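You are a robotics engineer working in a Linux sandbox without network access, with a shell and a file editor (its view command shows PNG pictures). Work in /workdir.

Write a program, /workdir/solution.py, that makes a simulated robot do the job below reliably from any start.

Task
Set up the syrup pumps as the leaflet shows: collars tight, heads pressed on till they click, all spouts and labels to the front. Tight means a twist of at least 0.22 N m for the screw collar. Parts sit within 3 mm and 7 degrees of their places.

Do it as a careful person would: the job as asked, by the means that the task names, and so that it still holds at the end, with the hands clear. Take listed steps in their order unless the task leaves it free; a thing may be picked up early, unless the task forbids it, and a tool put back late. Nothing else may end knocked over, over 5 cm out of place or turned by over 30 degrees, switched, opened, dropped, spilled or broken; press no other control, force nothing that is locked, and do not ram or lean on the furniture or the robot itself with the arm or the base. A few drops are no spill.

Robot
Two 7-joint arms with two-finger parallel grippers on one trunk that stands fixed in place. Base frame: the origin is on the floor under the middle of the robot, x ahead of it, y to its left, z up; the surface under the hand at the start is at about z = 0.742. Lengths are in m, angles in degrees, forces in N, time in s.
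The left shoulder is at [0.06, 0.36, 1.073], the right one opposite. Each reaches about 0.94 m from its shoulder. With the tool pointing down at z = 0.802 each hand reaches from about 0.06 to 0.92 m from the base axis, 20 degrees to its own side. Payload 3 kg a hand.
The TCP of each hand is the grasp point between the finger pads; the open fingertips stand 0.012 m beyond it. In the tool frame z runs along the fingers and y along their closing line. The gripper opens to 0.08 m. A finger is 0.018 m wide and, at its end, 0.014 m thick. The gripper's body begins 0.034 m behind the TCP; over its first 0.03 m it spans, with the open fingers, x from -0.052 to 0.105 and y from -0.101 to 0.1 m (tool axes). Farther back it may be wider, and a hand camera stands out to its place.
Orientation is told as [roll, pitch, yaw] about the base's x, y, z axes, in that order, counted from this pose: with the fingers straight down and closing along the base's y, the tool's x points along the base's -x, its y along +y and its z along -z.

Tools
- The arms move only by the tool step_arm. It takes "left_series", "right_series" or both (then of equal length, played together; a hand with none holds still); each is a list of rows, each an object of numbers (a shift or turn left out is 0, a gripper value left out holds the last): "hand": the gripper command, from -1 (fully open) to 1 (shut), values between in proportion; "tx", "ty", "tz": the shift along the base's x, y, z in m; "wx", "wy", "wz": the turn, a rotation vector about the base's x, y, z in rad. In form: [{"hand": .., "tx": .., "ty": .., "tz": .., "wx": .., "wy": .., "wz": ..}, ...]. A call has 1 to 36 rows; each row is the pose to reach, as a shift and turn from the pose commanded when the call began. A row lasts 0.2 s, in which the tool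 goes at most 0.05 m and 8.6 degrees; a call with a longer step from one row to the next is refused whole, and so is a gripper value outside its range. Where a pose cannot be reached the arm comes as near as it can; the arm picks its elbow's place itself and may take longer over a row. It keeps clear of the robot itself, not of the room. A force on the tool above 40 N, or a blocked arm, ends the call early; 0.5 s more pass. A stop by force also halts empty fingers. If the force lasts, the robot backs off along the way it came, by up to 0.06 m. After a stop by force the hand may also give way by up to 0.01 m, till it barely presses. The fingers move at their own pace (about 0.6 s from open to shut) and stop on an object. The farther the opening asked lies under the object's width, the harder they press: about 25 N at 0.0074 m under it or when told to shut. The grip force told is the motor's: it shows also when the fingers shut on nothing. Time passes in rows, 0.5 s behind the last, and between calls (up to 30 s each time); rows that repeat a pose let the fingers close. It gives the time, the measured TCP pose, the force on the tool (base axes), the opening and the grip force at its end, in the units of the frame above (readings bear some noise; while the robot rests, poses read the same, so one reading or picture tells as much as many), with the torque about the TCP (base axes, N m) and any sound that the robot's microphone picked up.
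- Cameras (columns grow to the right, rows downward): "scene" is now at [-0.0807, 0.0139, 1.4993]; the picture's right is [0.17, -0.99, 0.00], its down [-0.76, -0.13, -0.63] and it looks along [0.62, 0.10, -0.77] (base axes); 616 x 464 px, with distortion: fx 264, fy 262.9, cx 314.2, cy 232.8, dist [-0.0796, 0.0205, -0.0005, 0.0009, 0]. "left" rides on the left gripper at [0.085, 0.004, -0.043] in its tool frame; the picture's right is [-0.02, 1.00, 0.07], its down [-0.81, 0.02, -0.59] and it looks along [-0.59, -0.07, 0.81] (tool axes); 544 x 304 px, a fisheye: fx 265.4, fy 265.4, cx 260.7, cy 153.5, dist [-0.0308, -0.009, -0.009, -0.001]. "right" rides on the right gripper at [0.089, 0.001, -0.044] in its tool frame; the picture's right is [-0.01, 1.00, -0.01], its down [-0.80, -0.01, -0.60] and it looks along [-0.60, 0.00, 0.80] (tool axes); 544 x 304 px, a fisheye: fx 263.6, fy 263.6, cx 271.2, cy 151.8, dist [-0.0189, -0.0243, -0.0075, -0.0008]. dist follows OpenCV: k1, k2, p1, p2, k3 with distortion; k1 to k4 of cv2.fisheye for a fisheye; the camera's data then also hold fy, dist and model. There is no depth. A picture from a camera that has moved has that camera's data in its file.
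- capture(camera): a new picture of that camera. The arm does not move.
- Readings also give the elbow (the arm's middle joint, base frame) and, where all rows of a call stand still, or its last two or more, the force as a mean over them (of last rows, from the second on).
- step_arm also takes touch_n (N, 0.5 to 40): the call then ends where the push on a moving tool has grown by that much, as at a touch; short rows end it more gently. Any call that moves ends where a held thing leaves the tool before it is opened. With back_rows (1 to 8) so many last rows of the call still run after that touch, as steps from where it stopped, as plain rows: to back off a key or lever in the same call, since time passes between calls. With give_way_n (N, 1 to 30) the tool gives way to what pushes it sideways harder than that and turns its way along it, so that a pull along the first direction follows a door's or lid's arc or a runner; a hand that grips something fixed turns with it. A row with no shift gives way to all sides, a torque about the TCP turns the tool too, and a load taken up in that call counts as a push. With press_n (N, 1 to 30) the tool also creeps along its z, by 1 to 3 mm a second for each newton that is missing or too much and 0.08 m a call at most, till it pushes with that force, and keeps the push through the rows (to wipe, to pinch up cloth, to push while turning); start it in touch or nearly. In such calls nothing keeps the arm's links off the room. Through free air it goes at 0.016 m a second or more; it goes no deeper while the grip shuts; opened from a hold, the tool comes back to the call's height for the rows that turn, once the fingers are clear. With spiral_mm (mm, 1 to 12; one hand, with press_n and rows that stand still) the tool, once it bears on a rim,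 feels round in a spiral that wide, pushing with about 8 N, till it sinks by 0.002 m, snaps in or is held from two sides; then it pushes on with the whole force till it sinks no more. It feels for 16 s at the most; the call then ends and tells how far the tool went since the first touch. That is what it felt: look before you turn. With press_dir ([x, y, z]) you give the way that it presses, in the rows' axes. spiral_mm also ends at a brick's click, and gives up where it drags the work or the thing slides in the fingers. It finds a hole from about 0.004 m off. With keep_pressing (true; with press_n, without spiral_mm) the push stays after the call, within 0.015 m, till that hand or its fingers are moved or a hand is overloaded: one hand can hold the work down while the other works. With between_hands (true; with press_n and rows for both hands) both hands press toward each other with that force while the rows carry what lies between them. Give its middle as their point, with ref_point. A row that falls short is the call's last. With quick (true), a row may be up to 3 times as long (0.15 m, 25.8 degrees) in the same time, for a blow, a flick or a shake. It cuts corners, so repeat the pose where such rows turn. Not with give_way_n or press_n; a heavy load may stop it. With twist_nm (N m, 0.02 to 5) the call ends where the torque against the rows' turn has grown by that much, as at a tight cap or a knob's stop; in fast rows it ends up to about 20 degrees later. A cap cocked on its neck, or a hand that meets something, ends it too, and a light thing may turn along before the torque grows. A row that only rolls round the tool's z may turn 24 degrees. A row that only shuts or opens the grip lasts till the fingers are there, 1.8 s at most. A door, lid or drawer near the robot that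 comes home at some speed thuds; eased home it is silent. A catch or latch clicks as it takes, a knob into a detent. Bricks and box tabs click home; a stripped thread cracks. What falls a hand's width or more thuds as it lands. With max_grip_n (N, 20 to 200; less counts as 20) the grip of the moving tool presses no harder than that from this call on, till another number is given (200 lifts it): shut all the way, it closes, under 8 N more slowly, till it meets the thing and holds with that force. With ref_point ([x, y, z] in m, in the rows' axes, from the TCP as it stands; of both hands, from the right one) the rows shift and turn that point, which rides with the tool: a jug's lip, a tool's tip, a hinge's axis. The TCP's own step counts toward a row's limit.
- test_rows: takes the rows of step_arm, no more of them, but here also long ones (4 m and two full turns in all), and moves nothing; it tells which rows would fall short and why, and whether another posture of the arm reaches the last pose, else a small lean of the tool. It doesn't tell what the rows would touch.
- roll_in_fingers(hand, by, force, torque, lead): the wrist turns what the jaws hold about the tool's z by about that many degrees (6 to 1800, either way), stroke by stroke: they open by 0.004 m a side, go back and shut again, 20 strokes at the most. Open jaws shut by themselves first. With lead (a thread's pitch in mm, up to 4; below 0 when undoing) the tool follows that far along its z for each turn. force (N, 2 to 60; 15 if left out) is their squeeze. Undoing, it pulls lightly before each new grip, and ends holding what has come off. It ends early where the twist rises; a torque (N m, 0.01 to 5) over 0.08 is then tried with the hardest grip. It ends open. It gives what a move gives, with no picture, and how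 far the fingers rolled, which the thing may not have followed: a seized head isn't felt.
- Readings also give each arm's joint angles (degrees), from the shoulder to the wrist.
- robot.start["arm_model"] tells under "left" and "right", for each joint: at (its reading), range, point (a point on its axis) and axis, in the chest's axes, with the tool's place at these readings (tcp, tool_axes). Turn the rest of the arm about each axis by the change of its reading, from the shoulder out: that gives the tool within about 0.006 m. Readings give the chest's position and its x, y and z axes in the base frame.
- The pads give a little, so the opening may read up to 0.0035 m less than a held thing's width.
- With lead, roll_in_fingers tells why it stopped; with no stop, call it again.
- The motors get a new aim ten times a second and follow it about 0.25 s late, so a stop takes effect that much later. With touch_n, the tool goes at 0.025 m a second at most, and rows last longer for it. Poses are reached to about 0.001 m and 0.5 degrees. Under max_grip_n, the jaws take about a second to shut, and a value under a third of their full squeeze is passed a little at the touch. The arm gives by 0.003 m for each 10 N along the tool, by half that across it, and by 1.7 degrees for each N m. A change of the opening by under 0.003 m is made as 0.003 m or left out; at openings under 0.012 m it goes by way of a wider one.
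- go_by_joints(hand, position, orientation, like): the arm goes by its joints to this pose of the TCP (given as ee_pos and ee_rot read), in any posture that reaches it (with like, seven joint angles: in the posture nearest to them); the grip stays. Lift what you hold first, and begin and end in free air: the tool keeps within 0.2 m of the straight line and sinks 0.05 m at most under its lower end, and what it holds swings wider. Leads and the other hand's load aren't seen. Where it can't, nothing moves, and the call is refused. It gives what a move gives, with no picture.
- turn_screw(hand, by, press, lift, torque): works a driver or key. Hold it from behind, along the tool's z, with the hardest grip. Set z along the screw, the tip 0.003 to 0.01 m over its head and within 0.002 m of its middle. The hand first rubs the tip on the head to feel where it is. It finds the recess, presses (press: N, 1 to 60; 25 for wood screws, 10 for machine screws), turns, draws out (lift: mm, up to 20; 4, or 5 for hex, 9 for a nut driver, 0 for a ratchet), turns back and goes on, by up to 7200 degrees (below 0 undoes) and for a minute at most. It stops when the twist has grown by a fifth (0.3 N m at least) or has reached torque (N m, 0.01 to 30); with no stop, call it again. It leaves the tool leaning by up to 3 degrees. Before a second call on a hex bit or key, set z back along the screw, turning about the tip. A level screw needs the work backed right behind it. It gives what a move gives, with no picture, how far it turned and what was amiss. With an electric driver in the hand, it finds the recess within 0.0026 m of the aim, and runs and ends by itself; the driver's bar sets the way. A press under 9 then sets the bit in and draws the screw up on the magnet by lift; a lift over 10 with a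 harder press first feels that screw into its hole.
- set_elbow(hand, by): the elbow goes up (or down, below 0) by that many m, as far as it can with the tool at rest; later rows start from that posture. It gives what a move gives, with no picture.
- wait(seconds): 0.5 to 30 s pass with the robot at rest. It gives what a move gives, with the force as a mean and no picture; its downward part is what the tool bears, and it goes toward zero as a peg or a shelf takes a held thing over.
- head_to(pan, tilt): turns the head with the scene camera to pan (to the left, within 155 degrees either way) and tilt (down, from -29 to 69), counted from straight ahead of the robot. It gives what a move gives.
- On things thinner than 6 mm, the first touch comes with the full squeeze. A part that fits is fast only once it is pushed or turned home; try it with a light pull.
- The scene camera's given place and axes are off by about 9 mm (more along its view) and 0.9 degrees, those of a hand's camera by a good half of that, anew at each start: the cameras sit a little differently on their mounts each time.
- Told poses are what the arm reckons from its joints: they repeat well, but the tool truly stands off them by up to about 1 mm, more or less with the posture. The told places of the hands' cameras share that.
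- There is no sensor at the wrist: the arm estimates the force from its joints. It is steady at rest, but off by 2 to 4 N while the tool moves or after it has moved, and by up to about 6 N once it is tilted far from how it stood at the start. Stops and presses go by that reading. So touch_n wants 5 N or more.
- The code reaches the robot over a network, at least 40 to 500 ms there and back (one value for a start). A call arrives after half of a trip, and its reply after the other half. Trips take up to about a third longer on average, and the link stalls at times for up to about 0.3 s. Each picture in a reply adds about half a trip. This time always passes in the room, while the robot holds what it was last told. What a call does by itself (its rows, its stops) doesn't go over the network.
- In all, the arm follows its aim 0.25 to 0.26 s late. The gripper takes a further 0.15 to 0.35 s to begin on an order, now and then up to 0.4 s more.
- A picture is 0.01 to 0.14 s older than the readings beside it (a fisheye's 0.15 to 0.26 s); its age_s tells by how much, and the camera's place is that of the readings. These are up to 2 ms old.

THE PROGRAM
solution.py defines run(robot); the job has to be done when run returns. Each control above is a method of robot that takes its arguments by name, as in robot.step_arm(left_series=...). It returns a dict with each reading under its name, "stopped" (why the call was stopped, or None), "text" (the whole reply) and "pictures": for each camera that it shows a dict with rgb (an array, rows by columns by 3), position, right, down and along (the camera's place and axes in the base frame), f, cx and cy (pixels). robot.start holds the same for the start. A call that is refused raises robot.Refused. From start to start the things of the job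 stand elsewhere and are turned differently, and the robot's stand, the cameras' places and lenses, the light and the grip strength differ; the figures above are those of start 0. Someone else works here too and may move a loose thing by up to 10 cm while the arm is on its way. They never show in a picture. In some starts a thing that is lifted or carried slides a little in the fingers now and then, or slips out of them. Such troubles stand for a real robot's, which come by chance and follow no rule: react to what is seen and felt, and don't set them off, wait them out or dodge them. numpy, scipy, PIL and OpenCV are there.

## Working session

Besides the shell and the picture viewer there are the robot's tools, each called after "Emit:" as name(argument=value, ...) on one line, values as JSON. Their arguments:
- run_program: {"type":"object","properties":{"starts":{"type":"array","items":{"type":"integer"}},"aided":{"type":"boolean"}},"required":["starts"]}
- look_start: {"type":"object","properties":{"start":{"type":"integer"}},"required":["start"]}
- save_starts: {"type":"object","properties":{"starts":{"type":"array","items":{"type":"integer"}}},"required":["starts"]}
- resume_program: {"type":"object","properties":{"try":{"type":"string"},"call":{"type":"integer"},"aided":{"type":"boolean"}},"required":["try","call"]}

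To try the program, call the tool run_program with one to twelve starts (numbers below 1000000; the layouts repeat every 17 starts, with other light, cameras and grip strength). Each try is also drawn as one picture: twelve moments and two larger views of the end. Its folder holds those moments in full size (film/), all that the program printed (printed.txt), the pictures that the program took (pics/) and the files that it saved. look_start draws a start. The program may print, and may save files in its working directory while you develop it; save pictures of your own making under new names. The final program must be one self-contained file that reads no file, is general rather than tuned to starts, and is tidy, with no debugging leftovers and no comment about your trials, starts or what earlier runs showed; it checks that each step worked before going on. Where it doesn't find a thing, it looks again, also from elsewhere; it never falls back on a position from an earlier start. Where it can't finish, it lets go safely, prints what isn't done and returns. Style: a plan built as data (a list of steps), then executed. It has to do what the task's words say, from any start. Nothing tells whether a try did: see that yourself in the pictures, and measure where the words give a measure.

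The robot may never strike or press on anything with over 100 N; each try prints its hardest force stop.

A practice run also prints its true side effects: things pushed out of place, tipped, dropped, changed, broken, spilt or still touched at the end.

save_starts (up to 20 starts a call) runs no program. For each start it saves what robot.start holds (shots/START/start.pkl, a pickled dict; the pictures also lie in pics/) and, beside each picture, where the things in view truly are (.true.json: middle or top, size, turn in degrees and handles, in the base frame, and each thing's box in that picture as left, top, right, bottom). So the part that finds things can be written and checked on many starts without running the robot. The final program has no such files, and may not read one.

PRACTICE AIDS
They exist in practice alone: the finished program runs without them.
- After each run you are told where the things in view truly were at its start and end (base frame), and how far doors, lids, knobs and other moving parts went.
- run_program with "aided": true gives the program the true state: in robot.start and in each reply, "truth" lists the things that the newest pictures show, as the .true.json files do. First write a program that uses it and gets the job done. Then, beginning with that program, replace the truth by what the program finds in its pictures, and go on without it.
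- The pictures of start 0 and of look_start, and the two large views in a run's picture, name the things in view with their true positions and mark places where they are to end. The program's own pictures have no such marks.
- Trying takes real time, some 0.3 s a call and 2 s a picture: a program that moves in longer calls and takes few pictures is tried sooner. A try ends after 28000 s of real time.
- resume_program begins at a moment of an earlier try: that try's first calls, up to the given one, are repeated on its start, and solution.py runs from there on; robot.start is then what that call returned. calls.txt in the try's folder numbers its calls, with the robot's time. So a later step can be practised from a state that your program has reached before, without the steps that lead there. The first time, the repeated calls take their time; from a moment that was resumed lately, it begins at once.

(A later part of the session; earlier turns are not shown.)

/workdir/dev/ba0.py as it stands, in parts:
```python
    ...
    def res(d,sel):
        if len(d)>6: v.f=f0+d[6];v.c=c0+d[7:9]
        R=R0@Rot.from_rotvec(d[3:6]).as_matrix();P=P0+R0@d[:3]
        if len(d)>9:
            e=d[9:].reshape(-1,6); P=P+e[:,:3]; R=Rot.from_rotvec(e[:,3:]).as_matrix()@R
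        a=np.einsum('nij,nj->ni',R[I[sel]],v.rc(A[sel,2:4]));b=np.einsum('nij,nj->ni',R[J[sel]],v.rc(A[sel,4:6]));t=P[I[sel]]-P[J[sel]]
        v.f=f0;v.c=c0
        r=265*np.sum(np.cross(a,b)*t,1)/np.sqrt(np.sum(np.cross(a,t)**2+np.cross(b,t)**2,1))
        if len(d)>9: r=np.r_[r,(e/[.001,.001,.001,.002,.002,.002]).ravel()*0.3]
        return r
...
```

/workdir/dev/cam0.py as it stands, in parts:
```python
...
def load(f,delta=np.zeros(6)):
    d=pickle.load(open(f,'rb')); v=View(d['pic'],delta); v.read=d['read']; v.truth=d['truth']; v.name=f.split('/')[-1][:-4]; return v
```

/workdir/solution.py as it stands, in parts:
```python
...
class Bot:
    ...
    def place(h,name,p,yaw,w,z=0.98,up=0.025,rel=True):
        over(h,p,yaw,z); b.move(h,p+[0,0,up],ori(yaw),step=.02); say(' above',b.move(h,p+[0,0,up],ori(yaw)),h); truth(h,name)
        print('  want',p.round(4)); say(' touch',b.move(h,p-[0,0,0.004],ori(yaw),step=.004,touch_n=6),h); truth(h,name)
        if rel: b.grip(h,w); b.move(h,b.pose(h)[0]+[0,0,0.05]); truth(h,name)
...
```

View /workdir/tmp/b.png

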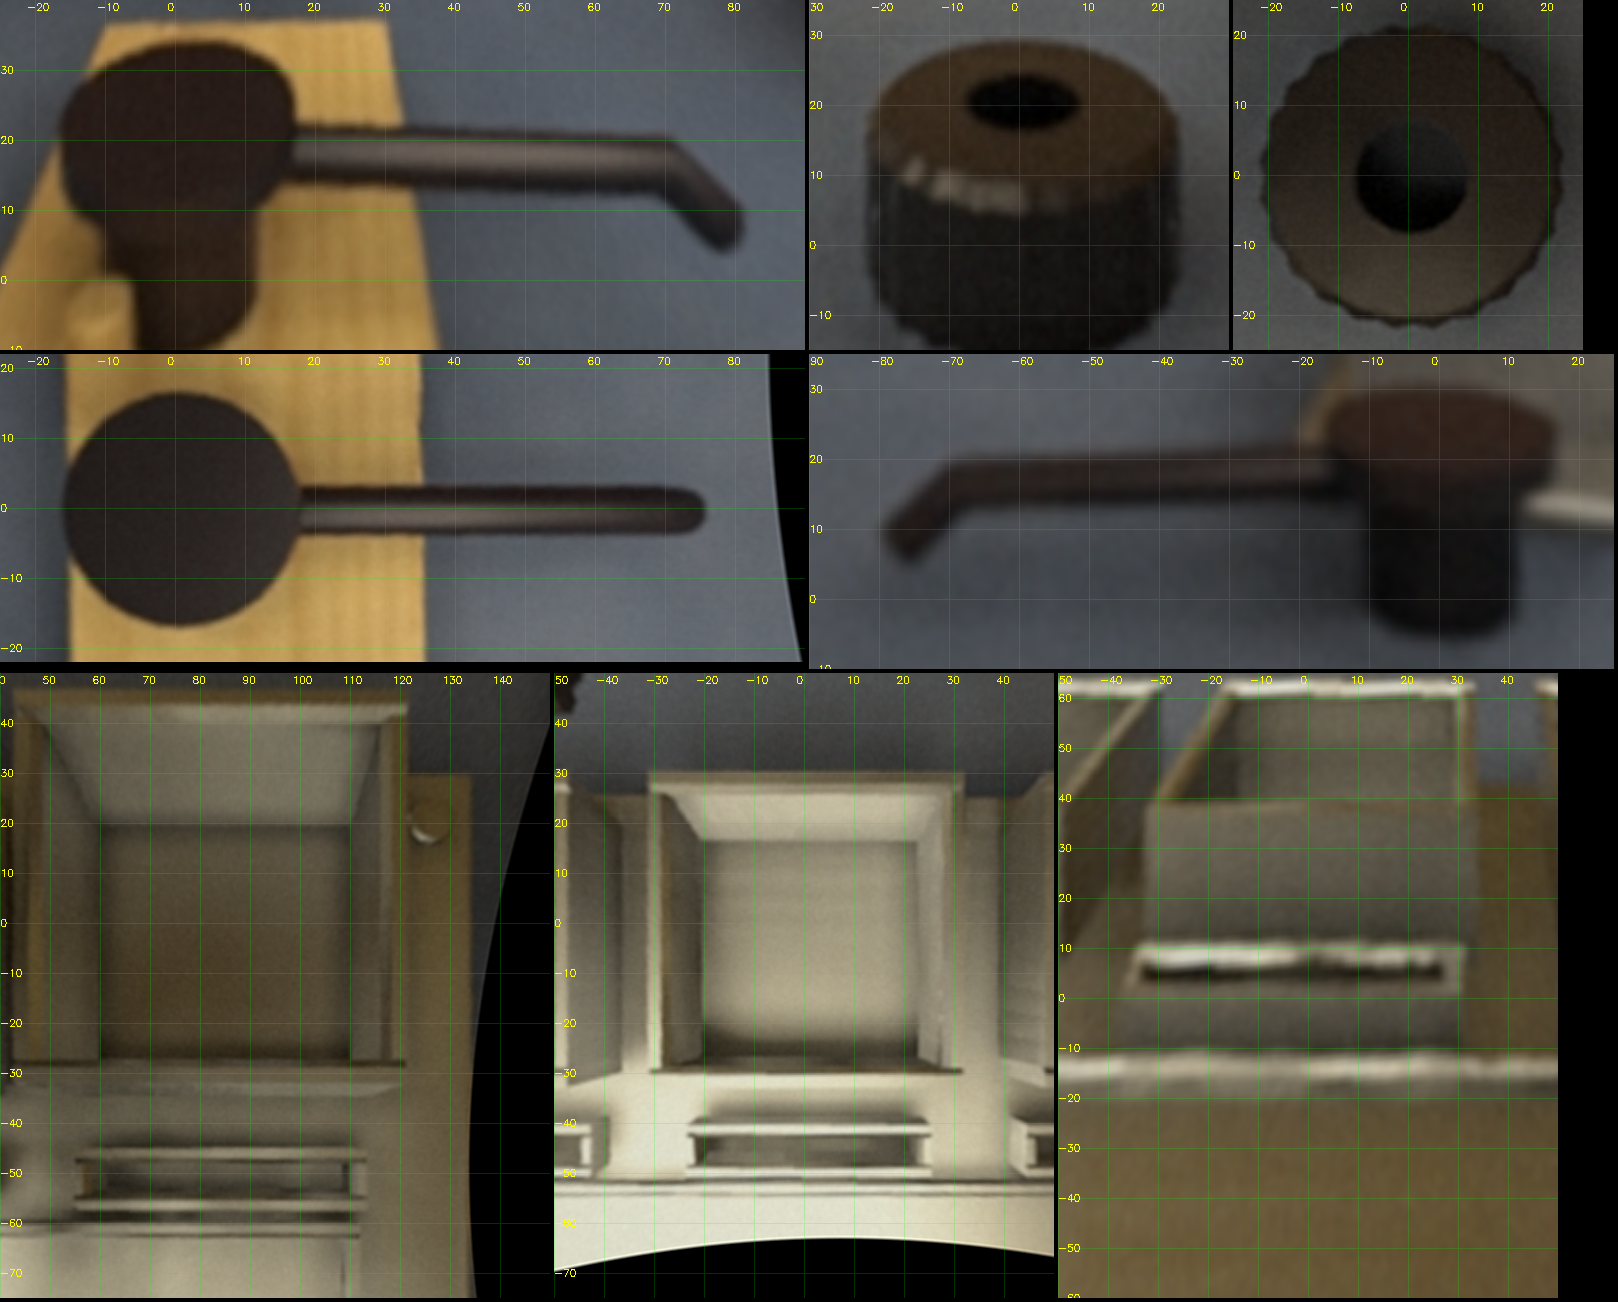

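```bash
cd /workdir; mkdir -p src; cat > src/00_geometry.py <<'E'
"""Sets up the syrup station: trough, name plates, bottles, pump stems, screw collars and pump heads.

Every part has a small solid model. The models are found in the pictures by colour and fitted to the edges;
the same fit calibrates the hand cameras. Grasps are chosen against these models, and each part is looked at
before it is taken, in the fingers, and after it is let go.

Poses are 4 x 4 matrices in the base frame. Lengths are in m, but models are drawn in mm. Angles are in degrees.
"""
import itertools
from dataclasses import dataclass, field, replace
from functools import lru_cache

import cv2
import numpy as np
from scipy import ndimage
from scipy.spatial import ConvexHull
from scipy.spatial.transform import Rotation

MM = 0.001
X, Y, Z = np.eye(3)
SIDES = ("left", "right")
FLAVOURS = ("maple", "berry", "honey")


class Trouble(Exception):
    """A move or a check did not go as planned; the step looks again and retries."""


# ---------------------------------------------------------------------------------------------- geometry

def pose(rotation=None, position=(0.0, 0.0, 0.0)):
    matrix = np.eye(4)
    if rotation is not None:
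        matrix[:3, :3] = rotation
    matrix[:3, 3] = position
    return matrix


def shift(vector):
    return pose(None, vector)


def turn(axis, degrees):
    return pose(Rotation.from_rotvec(np.radians(degrees) * np.asarray(axis, float)).as_matrix())


def inverse(matrix):
    return pose(matrix[:3, :3].T, -matrix[:3, :3].T @ matrix[:3, 3])


def apply(matrix, points):
    return np.asarray(points) @ matrix[:3, :3].T + matrix[:3, 3]


def unit(vectors):
    return vectors / np.maximum(np.linalg.norm(vectors, axis=-1, keepdims=True), 1e-12)


def nudged(matrix, twist):
    """The pose shifted by twist[:3] and turned about its own origin by the rotation vector twist[3:]."""
    return pose(Rotation.from_rotvec(twist[3:]).as_matrix() @ matrix[:3, :3], matrix[:3, 3] + twist[:3])


def twist_between(first, second):
    """The twist that nudges the first pose onto the second."""
    return np.r_[second[:3, 3] - first[:3, 3], Rotation.from_matrix(second[:3, :3] @ first[:3, :3].T).as_rotvec()]


def gap_between(first, second):
    """Distance and angle between two poses."""
    twist = twist_between(first, second)
    return np.linalg.norm(twist[:3]), np.degrees(np.linalg.norm(twist[3:]))


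def angle_between(first, second):
    return float(np.degrees(np.arccos(np.clip(unit(first) @ unit(second), -1.0, 1.0))))


def swing(first, second):
    """The shortest turn that takes one direction to another."""
    axis = np.cross(first, second)
    if np.linalg.norm(axis) < 1e-9:
        axis = np.cross(first, np.eye(3)[np.argmin(np.abs(first))])
    return turn(unit(axis), angle_between(first, second))


def heading(vector):
    return float(np.degrees(np.arctan2(vector[1], vector[0])))


class Shape:
    """A union of convex pieces, with points along its edges and points on its surface."""

    def __init__(self, pieces, spacing=3.0):
        pieces = [np.asarray(piece, float) * MM for piece in pieces]
        hulls = [ConvexHull(piece) for piece in pieces]
        faces = [np.unique(hull.equations.round(7) + 0.0, axis=0) for hull in hulls]
        self.corners = np.vstack(pieces)
        self.low, self.high = self.corners.min(0), self.corners.max(0)
        self.middle = (self.low + self.high) / 2
        self.radius = np.linalg.norm(self.corners - self.middle, axis=1).max()
        self.planes = np.vstack(faces).astype(np.float32)
        self.starts = np.cumsum([0] + [len(planes) for planes in faces[:-1]])
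        edges = np.vstack([self._edge_samples(hull, spacing * MM) for hull in hulls])
        edges = edges[self.distance(edges[:, 0] + 0.2 * MM * unit(edges[:, 2] + edges[:, 3])) > 0]
        self.edge_points, self.edge_directions, self.edge_normals = edges[:, 0], edges[:, 1], edges[:, 2:]
        skin = np.vstack([self._face_samples(*both, max(spacing, 3.0) * MM) for both in zip(pieces, faces)])
        skin = skin[self.distance(skin[:, 0] + 0.2 * MM * skin[:, 1]) > 0]
        self.skin, self.skin_normals = skin[:, 0], skin[:, 1]
        cloud = np.vstack([self.edge_points, self.skin])
        self.cloud = cloud[np.unique(np.round(cloud / (spacing * MM)), axis=0, return_index=True)[1]]

    @staticmethod
    def _edge_samples(hull, spacing):
        """Rows of point, direction and the normals of the two faces that meet there."""
        edges = {}
        for face, (corners, neighbours) in enumerate(zip(hull.simplices, hull.neighbors)):
            for opposite, other in enumerate(neighbours):
                normals = hull.equations[[face, other], :3]
                if normals[0] @ normals[1] < 0.9999:
                    edges[tuple(sorted(np.delete(corners, opposite)))] = normals
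        rows = []
        for ends, normals in sorted(edges.items()):
            start, end = hull.points[list(ends)]
            count = max(1, int(np.linalg.norm(end - start) / spacing + 0.37))
            direction = unit(end - start)
            rows += [[start + (end - start) * (i + 0.5) / count, direction, *normals] for i in range(count)]
        return np.array(rows)

    @staticmethod
    def _face_samples(corners, planes, spacing):
        """Rows of point and normal."""
        rows = []
        for plane in planes:
            own = corners[np.abs(corners @ plane[:3] + plane[3]) < 1e-6]
            middle = own.mean(0)
            axes = np.linalg.svd(own - middle)[2][:2]
            counts = (np.abs((own - middle) @ axes.T).max(0) / spacing).astype(int)
            grid = np.stack(np.meshgrid(*[np.arange(-n, n + 1) for n in counts]), -1).reshape(-1, 2)
            points = middle + spacing * grid @ axes
            points = points[(points @ planes[:, :3].T + planes[:, 3]).max(1) < 1e-6]
            rows.append(np.stack([points, np.broadcast_to(plane[:3], points.shape)], 1))
        return np.vstack(rows)

    def distance(self, points):
        """A lower bound on the distance of each point from the shape, negative inside."""
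        heights = self.planes[:, :3] @ points.T.astype(np.float32) + self.planes[:, 3:]
        return np.min([piece.max(0) for piece in np.split(heights, self.starts[1:])], axis=0)

    def entry(self, eye, points, margin=0.0):
        """Where each ray from the eye enters the shape, as a share of the way to its point (inf: nowhere)."""
        room = (margin - self.planes[:, :3] @ eye - self.planes[:, 3]).astype(np.float32)[:, None]
        speed = self.planes[:, :3] @ (points - eye).T.astype(np.float32)
        share = room / np.where(np.abs(speed) < 1e-9, np.float32(1e-9), speed)
        enters = np.split(np.where(speed <= -1e-9, share, np.float32(0)), self.starts[1:])
        leaves = np.split(np.where(speed > -1e-9, share, np.float32(np.inf)), self.starts[1:])
        enter, leave = np.array([e.max(0) for e in enters]), np.array([e.min(0) for e in leaves])
        return np.where(enter < leave, enter, np.inf).min(0)


def box(x, y, z):
    """Corners of a box; each argument is a half width or a (low, high) pair."""
    return np.array(list(itertools.product(*[(-v, v) if np.isscalar(v) else v for v in (x, y, z)])), float)


def lathe(*rings, sides=24):
    """A solid of revolution about z from (radius, height) pairs."""
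    angles = np.arange(sides) * 2 * np.pi / sides
    return np.array([[r * np.cos(a), r * np.sin(a), z] for r, z in rings for a in angles])


def rounded_square(*rings):
    """A solid from level squares with round corners, given as (half width, corner radius, height)."""
    arc = np.radians([0, 30, 60, 90])
    return np.array([[sx * (half - r + r * np.cos(a)), sy * (half - r + r * np.sin(a)), z]
                     for half, r, z in rings for sx in (-1, 1) for sy in (-1, 1) for a in arc])


def rod(start, end, radius):
    along = np.subtract(end, start, dtype=float)
    return apply(shift(start) @ swing(Z, along), lathe((radius, 0), (radius, np.linalg.norm(along)), sides=12))


def walls(x, y, half_x, half_y, thickness, heights):
    """Four walls round a rectangle with these outer half widths."""
    long = [box((s * half_x, s * (half_x - thickness)), half_y, heights) for s in (-1, 1)]
    short = [box(half_x, (s * half_y, s * (half_y - thickness)), heights) for s in (-1, 1)]
    return [wall + (x, y, 0) for wall in long + short]


E
cat > src/20_camera.py <<'E'
# ---------------------------------------------------------------------------------------------- cameras

@dataclass(eq=False)
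class Mount:
    """How a camera truly sits, counted from the place that the robot tells for it."""
    error: np.ndarray = field(default_factory=pose)
    known: bool = False


class View:
    """One picture with its camera."""

    def __init__(self, picture, mount, tool=None, opening=0.0):
        axes = np.column_stack([picture["right"], picture["down"], picture["along"]])
        self.told = pose(Rotation.from_matrix(axes).as_matrix(), picture["position"])
        self.mount = mount
        self.wobble = np.zeros(6)
        self.focal = np.array([picture["f"], picture.get("fy", picture["f"])])
        self.centre = np.array([picture["cx"], picture["cy"]])
        self.distortion = np.r_[picture.get("dist", ()), np.zeros(5)]
        self.fisheye = picture.get("model") == "fisheye"
        self.image = cv2.GaussianBlur(np.asarray(picture["rgb"], np.float32), (0, 0), 0.7)
        self.size = np.array(self.image.shape[1::-1])
        self.tool = tool
        self.fingers = None if tool is None else Body("fingers", finger_shape(round(opening / MM)), tool)
        self._colours = None

    @property
    def pose(self):
        return nudged(self.told @ self.mount.error, self.wobble)

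    @property
    def eye(self):
        return self.pose[:3, 3]

    @property
    def colours(self):
        if self._colours is None:
            self._colours = colour_maps(self)
        return self._colours

    def project(self, points):
        """Pixels of the points, and whether each lies in the picture."""
        local = apply(inverse(self.pose), points)
        k = self.distortion
        aside = np.maximum(np.hypot(local[..., 0], local[..., 1]), 1e-9)
        angle = np.arctan2(aside, local[..., 2])
        if self.fisheye:
            square = angle ** 2
            bent = angle * (1 + square * (k[0] + square * (k[1] + square * (k[2] + square * k[3]))))
            flat = local[..., :2] * (bent / aside)[..., None]
        else:
            x, y = np.moveaxis(local[..., :2] / np.maximum(local[..., 2:], 1e-3), -1, 0)
            square = x * x + y * y
            gain = 1 + square * (k[0] + square * (k[1] + square * k[4]))
            flat = np.stack([x * gain + 2 * k[2] * x * y + k[3] * (square + 2 * x * x),
                             y * gain + 2 * k[3] * x * y + k[2] * (square + 2 * y * y)], -1)
        pixels = flat * self.focal + self.centre
        return pixels, (angle < 1.0) & ((pixels > 3) & (pixels < self.size - 4)).all(-1)

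    def sample(self, image, pixels):
        flat = np.clip(pixels, -9, 9999).reshape(-1, 2).astype(np.float32)
        grid = np.resize(flat, (len(flat) // 256 + 1, 256, 2))
        values = cv2.remap(image, grid, None, cv2.INTER_LINEAR, borderMode=cv2.BORDER_REPLICATE)
        return values.reshape(-1, *image.shape[2:])[:len(flat)].reshape(pixels.shape[:-1] + image.shape[2:])

    def unhidden(self, points, bodies, margin=1.0 * MM):
        """Which points lie in the picture with neither the fingers nor one of the bodies in front of them."""
        eye = self.eye
        free = self.project(points)[1]
        blockers = [(body, margin) for body in bodies]
        if self.fingers is not None:
            blockers.append((self.fingers, 1.5 * MM if self.mount.known else 8 * MM))
        for body, room in blockers:
            free[free] = body.entry(eye, points[free], room) > 1
        return free


E
cat > src/30_fit.py <<'E'
# ---------------------------------------------------------------------------------------------- edge fitting

@dataclass
class Edges:
    """Points on a body's edges as one picture shows them."""
    points: np.ndarray      # in the base frame
    pixels: np.ndarray
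    normals: np.ndarray     # across the edge in the picture, outward on an outline
    gains: np.ndarray       # pixels along the normal for each m that the point moves
    outline: np.ndarray     # whether the body ends here


def visible_edges(body, view, others, limit=260):
    shape, eye = body.shape, view.eye
    sight = body.to_model(eye) - shape.edge_points
    facing = np.einsum("nij,nj->ni", shape.edge_normals, sight) > 0
    sharp = np.einsum("ni,ni->n", shape.edge_normals[:, 0], shape.edge_normals[:, 1]) < 0.5
    rim = facing[:, 0] != facing[:, 1]
    chosen = np.flatnonzero(rim | (sharp & facing[:, 0] & (body.colour is None)))
    outward = unit(shape.edge_normals[chosen].sum(1)) @ body.pose[:3, :3].T
    points = body.to_base(shape.edge_points[chosen])
    across = unit(np.cross(shape.edge_directions[chosen] @ body.pose[:3, :3].T, points - eye))
    across *= np.where(np.einsum("ni,ni->n", across, outward) < 0, -1, 1)[:, None]
    probes = points + 0.4 * MM * np.where(rim[chosen, None], across, outward)
    own = body.entry(eye, probes)
    keep = np.flatnonzero(own > 1 if body.colour is None else np.isinf(own))
    keep = keep[view.unhidden(probes[keep] + 1.5 * MM * unit(eye - probes[keep]), others, 0.5 * MM)]
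    keep = keep[::len(keep) // (limit * (1 if body.colour else 3)) + 1]
    points, across = points[keep], across[keep]
    pixels = view.project(points)[0]
    slopes = (view.project(points[:, None] + 0.1 * MM * np.eye(3))[0] - pixels[:, None]) / (0.1 * MM)
    along = np.einsum("nij,ni->nj", slopes, np.cross(across, points - eye))
    normals = unit(along[:, ::-1] * (1, -1))
    normals *= np.where(np.einsum("nij,ni,nj->n", slopes, across, normals) < 0, -1, 1)[:, None]
    return Edges(points, pixels, normals, np.einsum("nij,nj->ni", slopes, normals), np.isinf(own[keep]))


def match_edges(body, view, edges, reach):
    """How many pixels along its normal each edge lies in the picture, and how clear it is there (0 to 1)."""
    steps = np.arange(-reach - 2.0, reach + 2.1, 0.5)
    line = edges.pixels[:, None] + steps[:, None] * edges.normals[:, None]
    aside = 1.5 * (edges.normals[:, ::-1] * (1, -1))[:, None]
    profile = sum(view.sample(view.image, line + side * aside) for side in (-1, 0, 1)) / 3
    contrast = np.linalg.norm(profile[:, 4:-2] - profile[:, 2:-4], axis=-1)
    before, peak, after = contrast[:, :-2], contrast[:, 1:-1], contrast[:, 2:]
    offsets = steps[4:-4]
    merit = np.where((peak >= before) & (peak > after), peak ** 2 / (peak ** 2 + 7.0 ** 2), 0)
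    if body.colour:
        own = view.sample(view.colours[body.colour], line)
        merit *= np.clip(0.12 + 1.5 * (own[:, :-8] - own[:, 8:]), 0.02, 1)
    best = np.argmax(merit * np.sqrt(peak) * np.exp(-(offsets / reach) ** 2), axis=1)
    at = np.arange(len(best)), best
    bend = np.minimum(before[at] - 2 * peak[at] + after[at], -1e-6)
    return offsets[best] + np.clip(0.25 * (before[at] - after[at]) / bend, -0.5, 0.5), merit[at]


def edge_equations(body, view, others, reach):
    """Edges, their offsets in the picture, and robust weights."""
    edges = visible_edges(body, view, [other for other in others if other is not body])
    offsets, merit = match_edges(body, view, edges, reach)
    return edges, offsets, merit / (1 + (offsets / (0.3 * reach)) ** 2)


def motion_rows(edges, pivot):
    """How each edge offset answers to a twist about the pivot."""
    return np.hstack([edges.gains, np.cross(edges.points - pivot, edges.gains)])


def fit(body, views, others, slack, reaches=(8, 6, 4, 3, 2, 2)):
    """Moves the body onto its edges in the views; slack is how far each part of a twist may be expected to go.

    Returns the share of its visible edges that the pictures confirm."""
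    start = body.pose
    stiffness = np.diag(1 / np.square(slack)) if np.ndim(slack) == 1 else np.linalg.inv(slack)
    confirmed = 0.0
    for reach in reaches:
        normal, pull = stiffness.copy(), stiffness @ twist_between(body.pose, start)
        seen = confirmed = 0.0
        for view in views:
            edges, offsets, weights = edge_equations(body, view, others, reach)
            rows = motion_rows(edges, body.pose[:3, 3])
            normal += EDGE_TRUST * rows.T @ (rows * weights[:, None])
            pull += EDGE_TRUST * rows.T @ (offsets * weights)
            seen, confirmed = seen + len(weights), confirmed + weights.sum()
        body.pose = nudged(body.pose, np.linalg.solve(normal, pull))
        confirmed /= max(seen, 12)
    return confirmed


def calibrate(world, views, bodies, reaches):
    """Fits the bodies' places, the kit's scale, the table's height and the cameras' mounts to all views at once."""
    mounts = list({id(view.mount): view.mount for view in views}.values())
    column = {id(thing): 2 + 6 * i for i, thing in enumerate([*mounts, *views, *bodies])}
    size = 2 + 6 * len(column)

    def block(thing):
        return column[id(thing)] + np.arange(6)

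    for reach in reaches:
        normal, pull = np.zeros((size, size)), np.zeros(size)
        normal[[0, 1], [0, 1]] = 1 / 0.03 ** 2
        priors = [(m, MOUNT_SLACK, twist_between(m.error, pose())) for m in mounts]
        priors += [(view, WOBBLE_SLACK, -view.wobble) for view in views]
        priors += [(body, LEVEL_SLACK, np.zeros(6)) for body in bodies]
        for thing, slack, wish in priors:
            normal[block(thing), block(thing)] += 1 / slack ** 2
            pull[block(thing)] += wish / slack ** 2
        for view, body in itertools.product(views, bodies):
            edges, offsets, weights = edge_equations(body, view, world.bodies(), reach)
            camera = -motion_rows(edges, view.eye)
            growth = np.einsum("ni,ni->n", edges.gains, edges.points - (*body.pose[:2, 3], world.table))
            rows = np.column_stack([growth, edges.gains[:, 2], camera @ np.kron(np.eye(2), view.told[:3, :3]),
                                    camera, motion_rows(edges, body.pose[:3, 3])])
            where = np.r_[0, 1, block(view.mount), block(view), block(body)]
            normal[np.ix_(where, where)] += EDGE_TRUST * rows.T @ (rows * weights[:, None])
            pull[where] += EDGE_TRUST * rows.T @ (offsets * weights)
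        step = np.linalg.solve(normal, pull)
        world.resize(1 + step[0], step[1])
        for mount in mounts:
            mount.error = nudged(mount.error, step[block(mount)])
        for view in views:
            view.wobble = view.wobble + step[block(view)]
        for body in bodies:
            body.pose = nudged(body.pose, step[block(body)] * (1, 1, 0, 0, 0, 1))


EDGE_TRUST = 0.25
MOUNT_SLACK = np.array([4 * MM] * 3 + [0.008] * 3)
WOBBLE_SLACK = np.array([0.3 * MM] * 3 + [0.0008] * 3)
LEVEL_SLACK = np.array([10 * MM, 10 * MM, 0.01 * MM, 1e-4, 1e-4, 0.3])
FREE_SLACK = np.array([10 * MM, 10 * MM, 3 * MM, 0.15, 0.15, 0.3])


E
cat > src/10_models.py <<'E'
# ---------------------------------------------------------------------------------------------- models
# Each part is drawn as it sits in the finished station: its foot at z = 0 and its front toward -x.

BAY_PITCH, FLOOR = 84.5, 6.0
POCKET_X, SLOT_X, TRAY_X = 42.0, -10.0, -50.5
POCKET_TOP, SLOT_TOP, TRAY_TOP = 39.0, 18.0, 11.0
BAYS = (BAY_PITCH, 0.0, -BAY_PITCH)


@lru_cache(None)
def shape_of(kind):
    if kind == "rack":
        pieces = [box(83, 141, (0, FLOOR)), *walls(TRAY_X, 0, 31, 115, 3, (FLOOR, TRAY_TOP))]
        for y in BAYS:
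            pieces += walls(POCKET_X, y, 33, 33, 3, (FLOOR, POCKET_TOP))
            pieces += walls(SLOT_X, y, 6.5, 30, 2.5, (FLOOR, SLOT_TOP))
        return Shape(pieces, 5.0)
    return Shape(*{
        "trough": ([box(26, 110, (0, 3)), *walls(0, 0, 26, 110, 3, (0, 19))], 4.0),
        "plate": ([box(2.6, 26, (0, 38))], 2.0),
        "bottle": ([rounded_square((26, 5, 0), (28, 6, 3), (28, 6, 92), (26.5, 6, 96), (16.5, 16, 103)),
                    lathe((16, 100), (16, 119))], 4.0),
        "stem": ([lathe((3.2, 0), (3.2, 66), sides=12), lathe((3.2, 65), (11, 77), (11, 109)),
                  lathe((16, 108.5), (16, 111.3)), lathe((7.5, 111), (7.5, 144)),
                  lathe((4.2, 143), (4.2, 152), (2.2, 155), sides=12)], 2.5),
        "collar": ([lathe((21.7, 0), (21.7, 19), (19.7, 21), sides=40)], 3.0),
        "head": ([lathe((11, 0), (11, 21)), lathe((15.5, 20), (16.7, 21.2), (16.7, 24.8), (15.5, 26), sides=32),
                  rod((0, 0, 18.5), (-70, 0, 16.5), 3.6), rod((-68.5, 0, 17), (-78.5, 0, 6), 3.1)], 2.5),
    }[kind])


def finger_pieces(half):
    """Both fingers in the tool frame at this half opening."""
    pad = box(9, (half, half + 15), (-6, 12))
    shank = np.vstack([box(9, (half + 8, half + 15), (-6, -5)), box(10.5, (half + 16, half + 27), (-24, -23))])
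    root = box(10.5, (half + 9, half + 27), (-36, -22))
    return [piece * (1, side, 1) for piece in (pad, shank, root) for side in (-1, 1)]


@lru_cache(None)
def finger_shape(opening_mm):
    return Shape(finger_pieces(opening_mm / 2), 10.0)


@dataclass(eq=False)
class Body:
    """A shape at a place. colour names the colour map that shows it, if there is one."""
    kind: str
    shape: Shape
    pose: np.ndarray
    scale: float = 1.0
    colour: str = None

    def to_base(self, points):
        return apply(self.pose, self.scale * np.asarray(points))

    def to_model(self, points):
        return apply(inverse(self.pose), points) / self.scale

    def at(self, new_pose):
        return replace(self, pose=new_pose)

    @property
    def middle(self):
        return self.to_base(self.shape.middle)

    def distance(self, points):
        return self.scale * self.shape.distance(self.to_model(points))

    def entry(self, eye, points, margin=0.0):
        """As Shape.entry, in the base frame."""
        shares = np.full(len(points), np.inf)
        miss = np.linalg.norm(np.cross(unit(points - eye), self.middle - eye), axis=1)
        near = miss < self.scale * self.shape.radius + 2 * margin
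        if near.any():
            shares[near] = self.shape.entry(self.to_model(eye), self.to_model(points[near]), margin)
        return shares


E
cat > src/50_arm.py <<'E'
# ---------------------------------------------------------------------------------------------- arms

DOWN = pose(np.diag([-1.0, 1.0, -1.0]))
FULL_OPENING = 0.08
ROW_TIME, ROW_TURN, MAX_ROWS = 0.2, 8.0, 36
TRAVEL_SPEED, NEAR_SPEED, TOUCH_SPEED = 0.2, 0.06, 0.015


class Kinematics:
    """Forward and inverse kinematics of one arm, for many postures at a time. Joint angles are in rad."""

    def __init__(self, model, chest):
        self.zero = np.radians(model["at"])
        self.low, self.high = np.radians(model["range"]).T
        self.points = apply(chest, model["point"])
        self.axes = unit(np.array(model["axis"]) @ chest[:3, :3].T)
        self.tool = chest @ pose(Rotation.from_matrix(np.transpose(model["tool_axes"])).as_matrix(), model["tcp"])

    def forward(self, joints):
        """The tool's rotation and position, and each joint's point and axis."""
        rotation, offset = np.tile(np.eye(3), (len(joints), 1, 1)), np.zeros((len(joints), 3))
        points, axes = [], []
        for angle, point, axis in zip((joints - self.zero).T, self.points, self.axes):
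            points.append(rotation @ point + offset)
            axes.append(rotation @ axis)
            cross = np.cross(np.eye(3), axis)
            sine, cosine = np.sin(angle)[:, None, None], np.cos(angle)[:, None, None]
            rotation = rotation @ (np.eye(3) + sine * cross + (1 - cosine) * (cross @ cross))
            offset = points[-1] - rotation @ point
        return (rotation @ self.tool[:3, :3], rotation @ self.tool[:3, 3] + offset,
                np.stack(points, 1), np.stack(axes, 1))

    def solve(self, targets):
        """Elbow-up postures for the poses, and the degrees that each has to spare (below 0: out of reach)."""
        targets = np.asarray(targets)
        wrist = targets[:, :3, 3] - 0.2 * targets[:, :3, 2] - self.points[0]
        joints = np.tile(np.radians([0.0, 15, 0, 115, 0, 50, -45]), (len(targets), 1))
        joints[:, 0] = np.arctan2(wrist[:, 1], np.maximum(wrist[:, 0], 0.1)) * self.axes[0, 2]
        freedom = np.array([1, 1, 0.25, 1, 1, 1])
        for _ in range(30):
            rotation, position, points, axes = self.forward(joints)
            error = np.hstack([targets[:, :3, 3] - position, 0.3 * (targets[:, :3, 2] - rotation[:, :, 2])])
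            slopes = np.concatenate([np.cross(axes, position[:, None] - points),
                                     0.3 * np.cross(axes, rotation[:, None, :, 2])], 2)[:, :6] * freedom[:, None]
            step = np.linalg.solve(slopes @ slopes.transpose(0, 2, 1) + 2e-4 * np.eye(6), slopes @ error[..., None])
            step = step[..., 0] * freedom
            step *= np.minimum(1, 0.4 / np.maximum(np.abs(step).max(1, keepdims=True), 1e-9))
            joints[:, :6] = np.clip(joints[:, :6] + step, np.maximum(self.low, self.BENT)[:6], self.high[:6])
        rotation, _, _, axes = self.forward(joints)
        have, want = rotation[:, :, 0], targets[:, :3, 0]
        joints[:, 6] += np.arctan2(np.einsum("ni,ni->n", np.cross(have, want), axes[:, 6]),
                                   np.einsum("ni,ni->n", have, want))
        spare = np.degrees(np.minimum(joints - np.maximum(self.low, self.BENT), self.high - joints).min(1))
        return joints, np.where(np.linalg.norm(error, axis=1) < 1 * MM, spare, -99.0)

    BENT = np.radians([-999, -999, -999, 30, -999, -999, -999])

    def heading_change(self, first, second):
        """How far the tool turns about the vertical when the joints go straight from one posture to another."""
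        rotations = Rotation.from_matrix(self.forward(np.linspace(first, second, 30))[0])
        return np.degrees((rotations[1:] * rotations[:-1].inv()).as_rotvec()[:, 2].sum())


def glide(start, end, speed, spin=0.0):
    """One pose per row from start to end; of the ways round the vertical, the one nearest to spin is taken."""
    x, y, z, w = Rotation.from_matrix(end[:3, :3] @ start[:3, :3].T).as_quat()
    yaw = np.degrees(2 * np.arctan2(z, w)) if np.hypot(z, w) > 0.05 * np.hypot(x, y) else 0.0
    yaw += 360 * round((spin - yaw) / 360)
    lean = twist_between(start, turn(Z, -yaw) @ end)[3:]
    travel = end[:3, 3] - start[:3, 3]
    count = max(1, int(np.ceil(max(np.linalg.norm(travel) / (speed * ROW_TIME),
                                   np.hypot(yaw, np.degrees(np.linalg.norm(lean))) / ROW_TURN))))
    return [pose(turn(Z, yaw * t)[:3, :3] @ Rotation.from_rotvec(lean * t).as_matrix() @ start[:3, :3],
                 start[:3, 3] + travel * t) for t in np.arange(1, count + 1) / count]


class Link:
    """The robot's calls, with its latest readings."""

    def __init__(self, robot):
        self.robot = robot
        self.readings = dict(robot.start)

    def call(self, name, **arguments):
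        try:
            reply = getattr(self.robot, name)(**arguments)
        except self.robot.Refused as refusal:
            raise Trouble(f"{name} was refused: {refusal}") from refusal
        self.readings.update(reply)
        return reply


class Arm:
    """One arm with its gripper and camera."""

    def __init__(self, link, side):
        start = link.readings
        chest = pose(Rotation.from_matrix(np.transpose(start["chest axes"])).as_matrix(), start["chest position"])
        self.link, self.side = link, side
        self.kinematics = Kinematics(start["arm_model"][side], chest)
        self.mount = Mount()
        self.told_camera = inverse(self.pose) @ View(start["pictures"][side], self.mount).told
        self.shoulder = self.kinematics.points[0]
        self.home = shift(self.shoulder + (0.27, 0.07 * np.sign(self.shoulder[1]), 0.07)) @ DOWN

    def reading(self, name):
        return np.asarray(self.link.readings[f"{self.side}_{name}"], float)

    @property
    def pose(self):
        rotation = Rotation.from_euler("xyz", self.reading("ee_rot"), degrees=True).as_matrix()
        return pose(rotation, self.reading("ee_pos")) @ DOWN

    @property
    def joints(self):
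        return np.radians(self.reading("joint angles"))

    @property
    def opening(self):
        return float(self.reading("width"))

    @property
    def camera(self):
        """The camera's pose in the tool frame."""
        return self.told_camera @ self.mount.error

    def picture(self):
        reply = self.link.call("capture", camera=self.side)
        return View(reply["pictures"][self.side], self.mount, self.pose, self.opening)

    def step(self, rows, **options):
        return self.link.call("step_arm", **{f"{self.side}_series": rows}, **options)

    def follow(self, poses, opening=None, **options):
        """Plays the poses as rows; returns the last reply, which tells whether something stopped them."""
        origin = self.pose
        hand = {} if opening is None else {"hand": float(np.clip(1 - 2 * opening / FULL_OPENING, -1, 1))}
        for first in range(0, len(poses), MAX_ROWS):
            chunk = poses[first:first + MAX_ROWS]
            reply = self.step([dict(zip(("tx", "ty", "tz", "wx", "wy", "wz"), twist_between(origin, p).tolist()),
                                    **hand) for p in chunk], **options)
            if reply["stopped"]:
                break
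            origin = chunk[-1]
        return reply

    def route(self, stops, speed=TRAVEL_SPEED):
        """Rows through the stops, turning the way that the wrist's range allows."""
        postures = [self.joints, *self.kinematics.solve(stops)[0]]
        rows, last = [], self.pose
        for stop, before, after in zip(stops, postures, postures[1:]):
            spin = self.kinematics.heading_change(before, after) if gap_between(last, stop)[1] > 3 else 0.0
            rows += glide(last, stop, speed, spin)
            last = stop
        return rows

    def viewpoint(self, target, distance, yaw, lean):
        """The tool pose that puts the target in the middle of the picture."""
        tool = turn(Z, yaw) @ turn(Y, lean) @ DOWN
        return shift(target - apply(tool @ self.camera, distance * Z)) @ tool


E
cat > dev/build.sh <<'E'
#!/bin/bash
# build.sh [extra files appended]  -> solution.py ; lib.py = sources only
cd /workdir; cat src/*.py > dev/lib.py; cat src/*.py "$@" > solution.py; python3 -m py_compile solution.py
E
chmod +x dev/build.sh; dev/build.sh
cat > tmp/k.py <<'E'
import sys,pickle,time; sys.path.insert(0,'dev')
from lib import *
class Rb: start=pickle.load(open('shots/0/start.pkl','rb'))
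l=Link(Rb)
for s in SIDES:
    a=Arm(l,s); import glob
    T=[];Q=[]
    for f in sorted(glob.glob(f'runs/004_start0/{s[0].upper()}_*.pkl')):
        l.readings.update(pickle.load(open(f,'rb'))['read']); T.append(a.pose);Q.append(a.joints)
    R,p,_,_=a.kinematics.forward(np.array(Q)); print('fk',np.abs(p-np.array(T)[:,:3,3]).max(),np.abs(R-np.array(T)[:,:3,:3]).max())
    t=time.time(); q,sp=a.kinematics.solve(T); print(time.time()-t)
    for i in range(0,len(q),3): print(np.degrees(Q[i]).round(0),np.degrees(q[i]).round(0),sp[i].round(0))
for k in('rack','trough','plate','bottle','stem','collar','head'):
    t=time.time();s=shape_of(k);print(k,len(s.planes),len(s.edge_points),len(s.skin),len(s.cloud),round(time.time()-t,2))
E
python3 tmp/k.py
```

```text
fk 0.0008629945843505668 0.002316146322876021
0.012670040130615234
[  1.  22.  -2. 112.   0.  77.  -2.] [ -1.  22.  -0. 112.  -1.  77.  -1.] 62.0
[-65. -43.  87. 156.  56.  30.  19.] [  6.  -9.  -0. 158. -42.  23.  88.] 16.0
[ 4. 64.  0. 54.  2. 92.  3.] [ 4. 64.  0. 54.  2. 92.  3.] 24.0
[18. 39. 13. 81.  4. 82. 28.] [27. 38.  0. 81. 11. 83. 24.] 51.0
[ 12.  21.  23. 108. -35.  54. -80.] [ 34.  19.  -1. 109. -25.  51. -85.] 65.0
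fk 0.0007541832844048524 0.00215760380084723
0.013199329376220703
[ 18.  29.  19. 127. -24.  57.  -3.] [ 38.  27.  -0. 128. -13.  54. -11.] 46.0
[ -1.  20.  11. 124.   5.  54.  20.] [  9.  20.   0. 124.   9.  54.  17.] 50.0
[22. 75. 15. 33.  0. 93. 36.] [27. 75.  1. 31. 13. 94. 33.] 1.0
[ 23.  30.  24.  78. -32.  91. -51.] [ 41.  28.  -1.  78. -21.  87. -56.] 48.0
[ 32.  22.   8. 125. -42.  24.  77.] [ 42.  22.  -1. 125. -36.  21.  73.] 46.0
[ 32.  48.  19.  69. -34.  90. -35.] [ 44.  46.  -1.  70. -21.  86. -41.] 40.0
[ 24.  52.  18.  82. -33.  71. -25.] [ 38.  50.  -1.  83. -18.  67. -32.] 49.0
[ 9. 33. -2. 83. 13. 91. 21.] [ 7. 33.  0. 83. 12. 91. 22.] 53.0
[ 24.  30.  20. 111.  12.  48.  63.] [ 42.  28.   1. 110.  24.  51.  55.] 64.0
rack 174 1528 6982 5563 0.05
trough 30 916 2938 2114 0.01
plate 6 188 502 594 0.0
bottle 92 836 1834 1882 0.02
stem 142 1356 1118 1162 0.03
collar 82 400 626 602 0.02
head 152 790 725 732 0.03
```

```bash
cd /workdir
cat > tmp/c.py <<'E'
import sys,pickle,time,glob,json; sys.path.insert(0,'dev')
from lib import *
g=np.stack(np.meshgrid(np.arange(.42,.8,.005),np.arange(-.35,.55,.005),[0.742]),-1).reshape(-1,3)
def ch(c): l=np.log(c+4); return np.stack([l[...,0]-l[...,1],l[...,2]-l[...,1],l.mean(-1)],-1)
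for f in sorted(glob.glob('runs/004_start0/[RL]_*.pkl'))[::2]:
    v=View(pickle.load(open(f,'rb'))['pic'],Mount()); uv,ok=v.project(g); c=ch(v.sample(v.image,uv[ok]))
    b=c[:,1]-c[:,0]; m=b>np.percentile(b,50)
    print(f.split('/')[-1],np.median(c[m],0).round(2),np.percentile(b,[50,70,90,98]).round(2),v.image.mean().round(0))
for s in range(17):
    st=pickle.load(open(f'shots/{s}/start.pkl','rb'));o=[]
    for k in('scene','left','right'):
        v=View(st['pictures'][k],Mount()); uv,ok=v.project(g); c=ch(v.sample(v.image,uv[ok]))
        if ok.sum()>10: b=c[:,1]-c[:,0]; m=b>np.percentile(b,50); o.append(np.median(c[m],0).round(2))
    print(s,*o)
E
python3 tmp/c.py
```

```text
L_bottle0.pkl [-0.05  0.07  4.61] [-0.13  0.12  0.14  0.16] 103.0
L_bottle2.pkl [-0.04  0.07  4.62] [-0.25 -0.04  0.15  0.17] 94.0
L_bottle4.pkl [-0.06  0.08  4.68] [0.06 0.14 0.16 0.18] 96.0
L_head1.pkl [-0.06  0.07  4.57] [0.09 0.12 0.15 0.17] 93.0
L_rack0.pkl [-0.04  0.04  4.53] [-0.15  0.07  0.12  0.14] 97.0
L_rack2.pkl [-0.06  0.07  4.53] [-0.12  0.11  0.15  0.16] 90.0
L_rack4.pkl [-0.04  0.05  4.52] [-0.05  0.08  0.12  0.14] 94.0
L_rack6.pkl [-0.05  0.06  4.53] [-0.02  0.1   0.13  0.14] 93.0
R_collar1.pkl [ 0.03 -0.07  4.36] [-0.31 -0.16 -0.    0.03] 67.0
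R_plates0.pkl [ 0.01 -0.03  4.64] [-0.27 -0.06  0.01  0.03] 93.0
R_plates2.pkl [ 0.01 -0.04  4.68] [-0.3  -0.08 -0.02  0.  ] 89.0
R_rack0.pkl [-0.01 -0.    4.52] [-0.2   0.    0.03  0.05] 92.0
R_rack10.pkl [-0.   -0.02  4.62] [-0.08 -0.02  0.01  0.02] 97.0
R_rack3.pkl [ 0.01 -0.03  4.66] [-0.24 -0.07  0.02  0.04] 105.0
R_rack5.pkl [ 0.01 -0.03  4.56] [-0.27 -0.07  0.01  0.04] 90.0
R_rack7.pkl [ 0.   -0.02  4.45] [-0.21 -0.04  0.    0.02] 87.0
R_rack9.pkl [ 0.   -0.03  4.49] [-0.23 -0.04  0.    0.03] 93.0
R_slot1.pkl [ 0.04 -0.15  4.93] [-0.25 -0.21 -0.01  0.03] 113.0
R_stems1.pkl [-0.   -0.01  4.64] [-0.09 -0.02  0.02  0.03] 99.0
R_stems3.pkl [-0.01 -0.    4.48] [-0.09 -0.    0.03  0.04] 87.0
R_trough1.pkl [ 0.02 -0.03  4.37] [-0.26 -0.15  0.01  0.04] 61.0
0 [-0.01  0.09  4.41] [-0.06  0.07  4.64] [-0.   -0.01  4.63]
1 [-0.06  0.11  4.58] [-0.02  0.01  4.81] [-0.03 -0.02  4.9 ]
2 [0.04 0.04 4.53] [-0.05  0.03  4.75] [0.04 0.04 4.75]
3 [-0.03  0.11  4.49] [-0.08  0.08  4.63] [0.06 0.08 4.68]
4 [0.   0.14 4.5 ] [-0.11  0.05  4.75] [0.01 0.08 4.68]
5 [0.04 0.01 4.59] [-0.05 -0.02  4.61] [-0.   -0.04  4.62]
6 [-0.07  0.07  4.43] [0.03 0.08 4.68] [-0.05 -0.04  4.61]
7 [-0.08  0.    4.79] [-0.03  0.03  4.71] [0.   0.01 4.96]
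8 [-0.05  0.02  4.7 ] [-0.    0.04  4.9 ] [-0.03 -0.06  4.98]
9 [0.02 0.09 4.59] [-0.09  0.03  4.62] [-0.11  0.13  4.76]
10 [-0.03 -0.05  4.33] [-0.05  0.02  4.33] [-0.02  0.09  4.62]
11 [-0.05  0.05  4.37] [0.01 0.1  4.55] [-0.03  0.07  4.57]
12 [-0.07  0.01  4.52] [-0.06  0.06  4.76] [-0.05  0.03  4.59]
13 [-0.02  0.02  4.5 ] [-0.06  0.03  4.59] [0.03 0.06 4.62]
14 [-0.06  0.06  4.35] [0.02 0.07 4.51] [ 0.07 -0.02  4.51]
15 [ 0.05 -0.01  4.63] [ 0.01 -0.04  4.62] [-0.09  0.    4.74]
16 [ 0.01 -0.02  4.37] [-0.03 -0.01  4.59] [ 0.02 -0.03  4.45]
```

```bash
cd /workdir; cat > tmp/c.py <<'E'
import sys,pickle,time,glob,json; sys.path.insert(0,'dev')
from lib import *
xs=np.arange(.25,.95,.004);ys=np.arange(-.5,.7,.004)
g=np.stack(np.meshgrid(xs,ys,[0.752],indexing='ij'),-1)[:,:,0]
def ch(c): l=np.log(c+4); return np.stack([l[...,0]-l[...,1],l[...,2]-l[...,1],l.mean(-1)],-1)
ims=[];out={}
for s in range(17):
    st=pickle.load(open(f'shots/{s}/start.pkl','rb'))
    v=View(st['pictures']['scene'],Mount()); uv,ok=v.project(g); rgb=v.sample(v.image,uv); c=ch(rgb)
    cc=c[40:130,40:260].reshape(-1,3); b=cc[:,1]-cc[:,0]; t=np.median(cc[b>np.median(b)],0)
    c=c-t; warm=c[...,0]-c[...,1]
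    metal=np.clip((warm-.08)/.08,0,1)*np.clip((.75-warm)/.2,0,1)*np.clip((c[...,2]+.5)/.2,0,1)
    best=[]
    for yaw in range(-45,46,3):
        k=np.stack(np.meshgrid(*[np.arange(-48,49)*4.]*2,indexing='ij'),-1)@turn(Z,yaw)[:2,:2]
        d=np.maximum(abs(k[...,0])-82,abs(k[...,1])-135); K=(d<0)/np.sum(d<0)-0.7*((d>0)&(d<20))/np.sum((d>0)&(d<20))
        r=cv2.filter2D(metal.astype(np.float32),-1,K.astype(np.float32),borderType=0); i=np.unravel_index(r.argmax(),r.shape); best.append((r.max(),xs[i[0]],ys[i[1]],yaw))
    sc,x,y,yaw=max(best); print(s,np.round(max(best),3)); out[s]=(round(float(x),3),round(float(y),3),yaw)
    im=np.ascontiguousarray((np.dstack([metal*255,rgb[...,1],rgb[...,0]])).astype(np.uint8))
    q=apply(shift((x,y,0))@turn(Z,yaw),np.array([[82,135,0],[82,-135,0],[-82,-135,0],[-82,135,0]])*MM)
    cv2.polylines(im,[np.int32(np.c_[(q[:,1]-ys[0])/.004,(q[:,0]-xs[0])/.004])],True,(0,255,0)); ims.append(im[::-1,::-1])
ims+=[ims[0]*0]*3
cv2.imwrite('tmp/a.png',np.vstack([np.hstack(ims[i:i+4]) for i in range(0,20,4)])); print(out)
E
python3 tmp/c.py
```

```text
0 [ 0.707  0.326  0.264 -9.   ]
1 [0.69  0.718 0.204 3.   ]
2 [0.644 0.554 0.036 9.   ]
3 [0.717 0.61  0.016 3.   ]
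4 [0.696 0.866 0.068 0.   ]
5 [ 0.758  0.59   0.028 -9.   ]
6 [  0.855   0.538   0.032 -12.   ]
7 [  0.812   0.658  -0.104 -15.   ]
8 [0.751 0.33  0.256 0.   ]
9 [ 0.817  0.498  0.076 12.   ]
10 [0.873 0.502 0.216 9.   ]
11 [0.703 0.598 0.096 3.   ]
12 [ 0.718  0.526  0.136 15.   ]
13 [0.837 0.554 0.076 6.   ]
14 [ 0.766  0.634  0.188 15.   ]
15 [ 0.714  0.326 -0.164  3.   ]
16 [0.837 0.538 0.112 0.   ]
{0: (0.326, 0.264, -9), 1: (0.718, 0.204, 3), 2: (0.554, 0.036, 9), 3: (0.61, 0.016, 3), 4: (0.866, 0.068, 0), 5: (0.59, 0.028, -9), 6: (0.538, 0.032, -12), 7: (0.658, -0.104, -15), 8: (0.33, 0.256, 0), 9: (0.498, 0.076, 12), 10: (0.502, 0.216, 9), 11: (0.598, 0.096, 3), 12: (0.526, 0.136, 15), 13: (0.554, 0.076, 6), 14: (0.634, 0.188, 15), 15: (0.326, -0.164, 3), 16: (0.538, 0.112, 0)}
```

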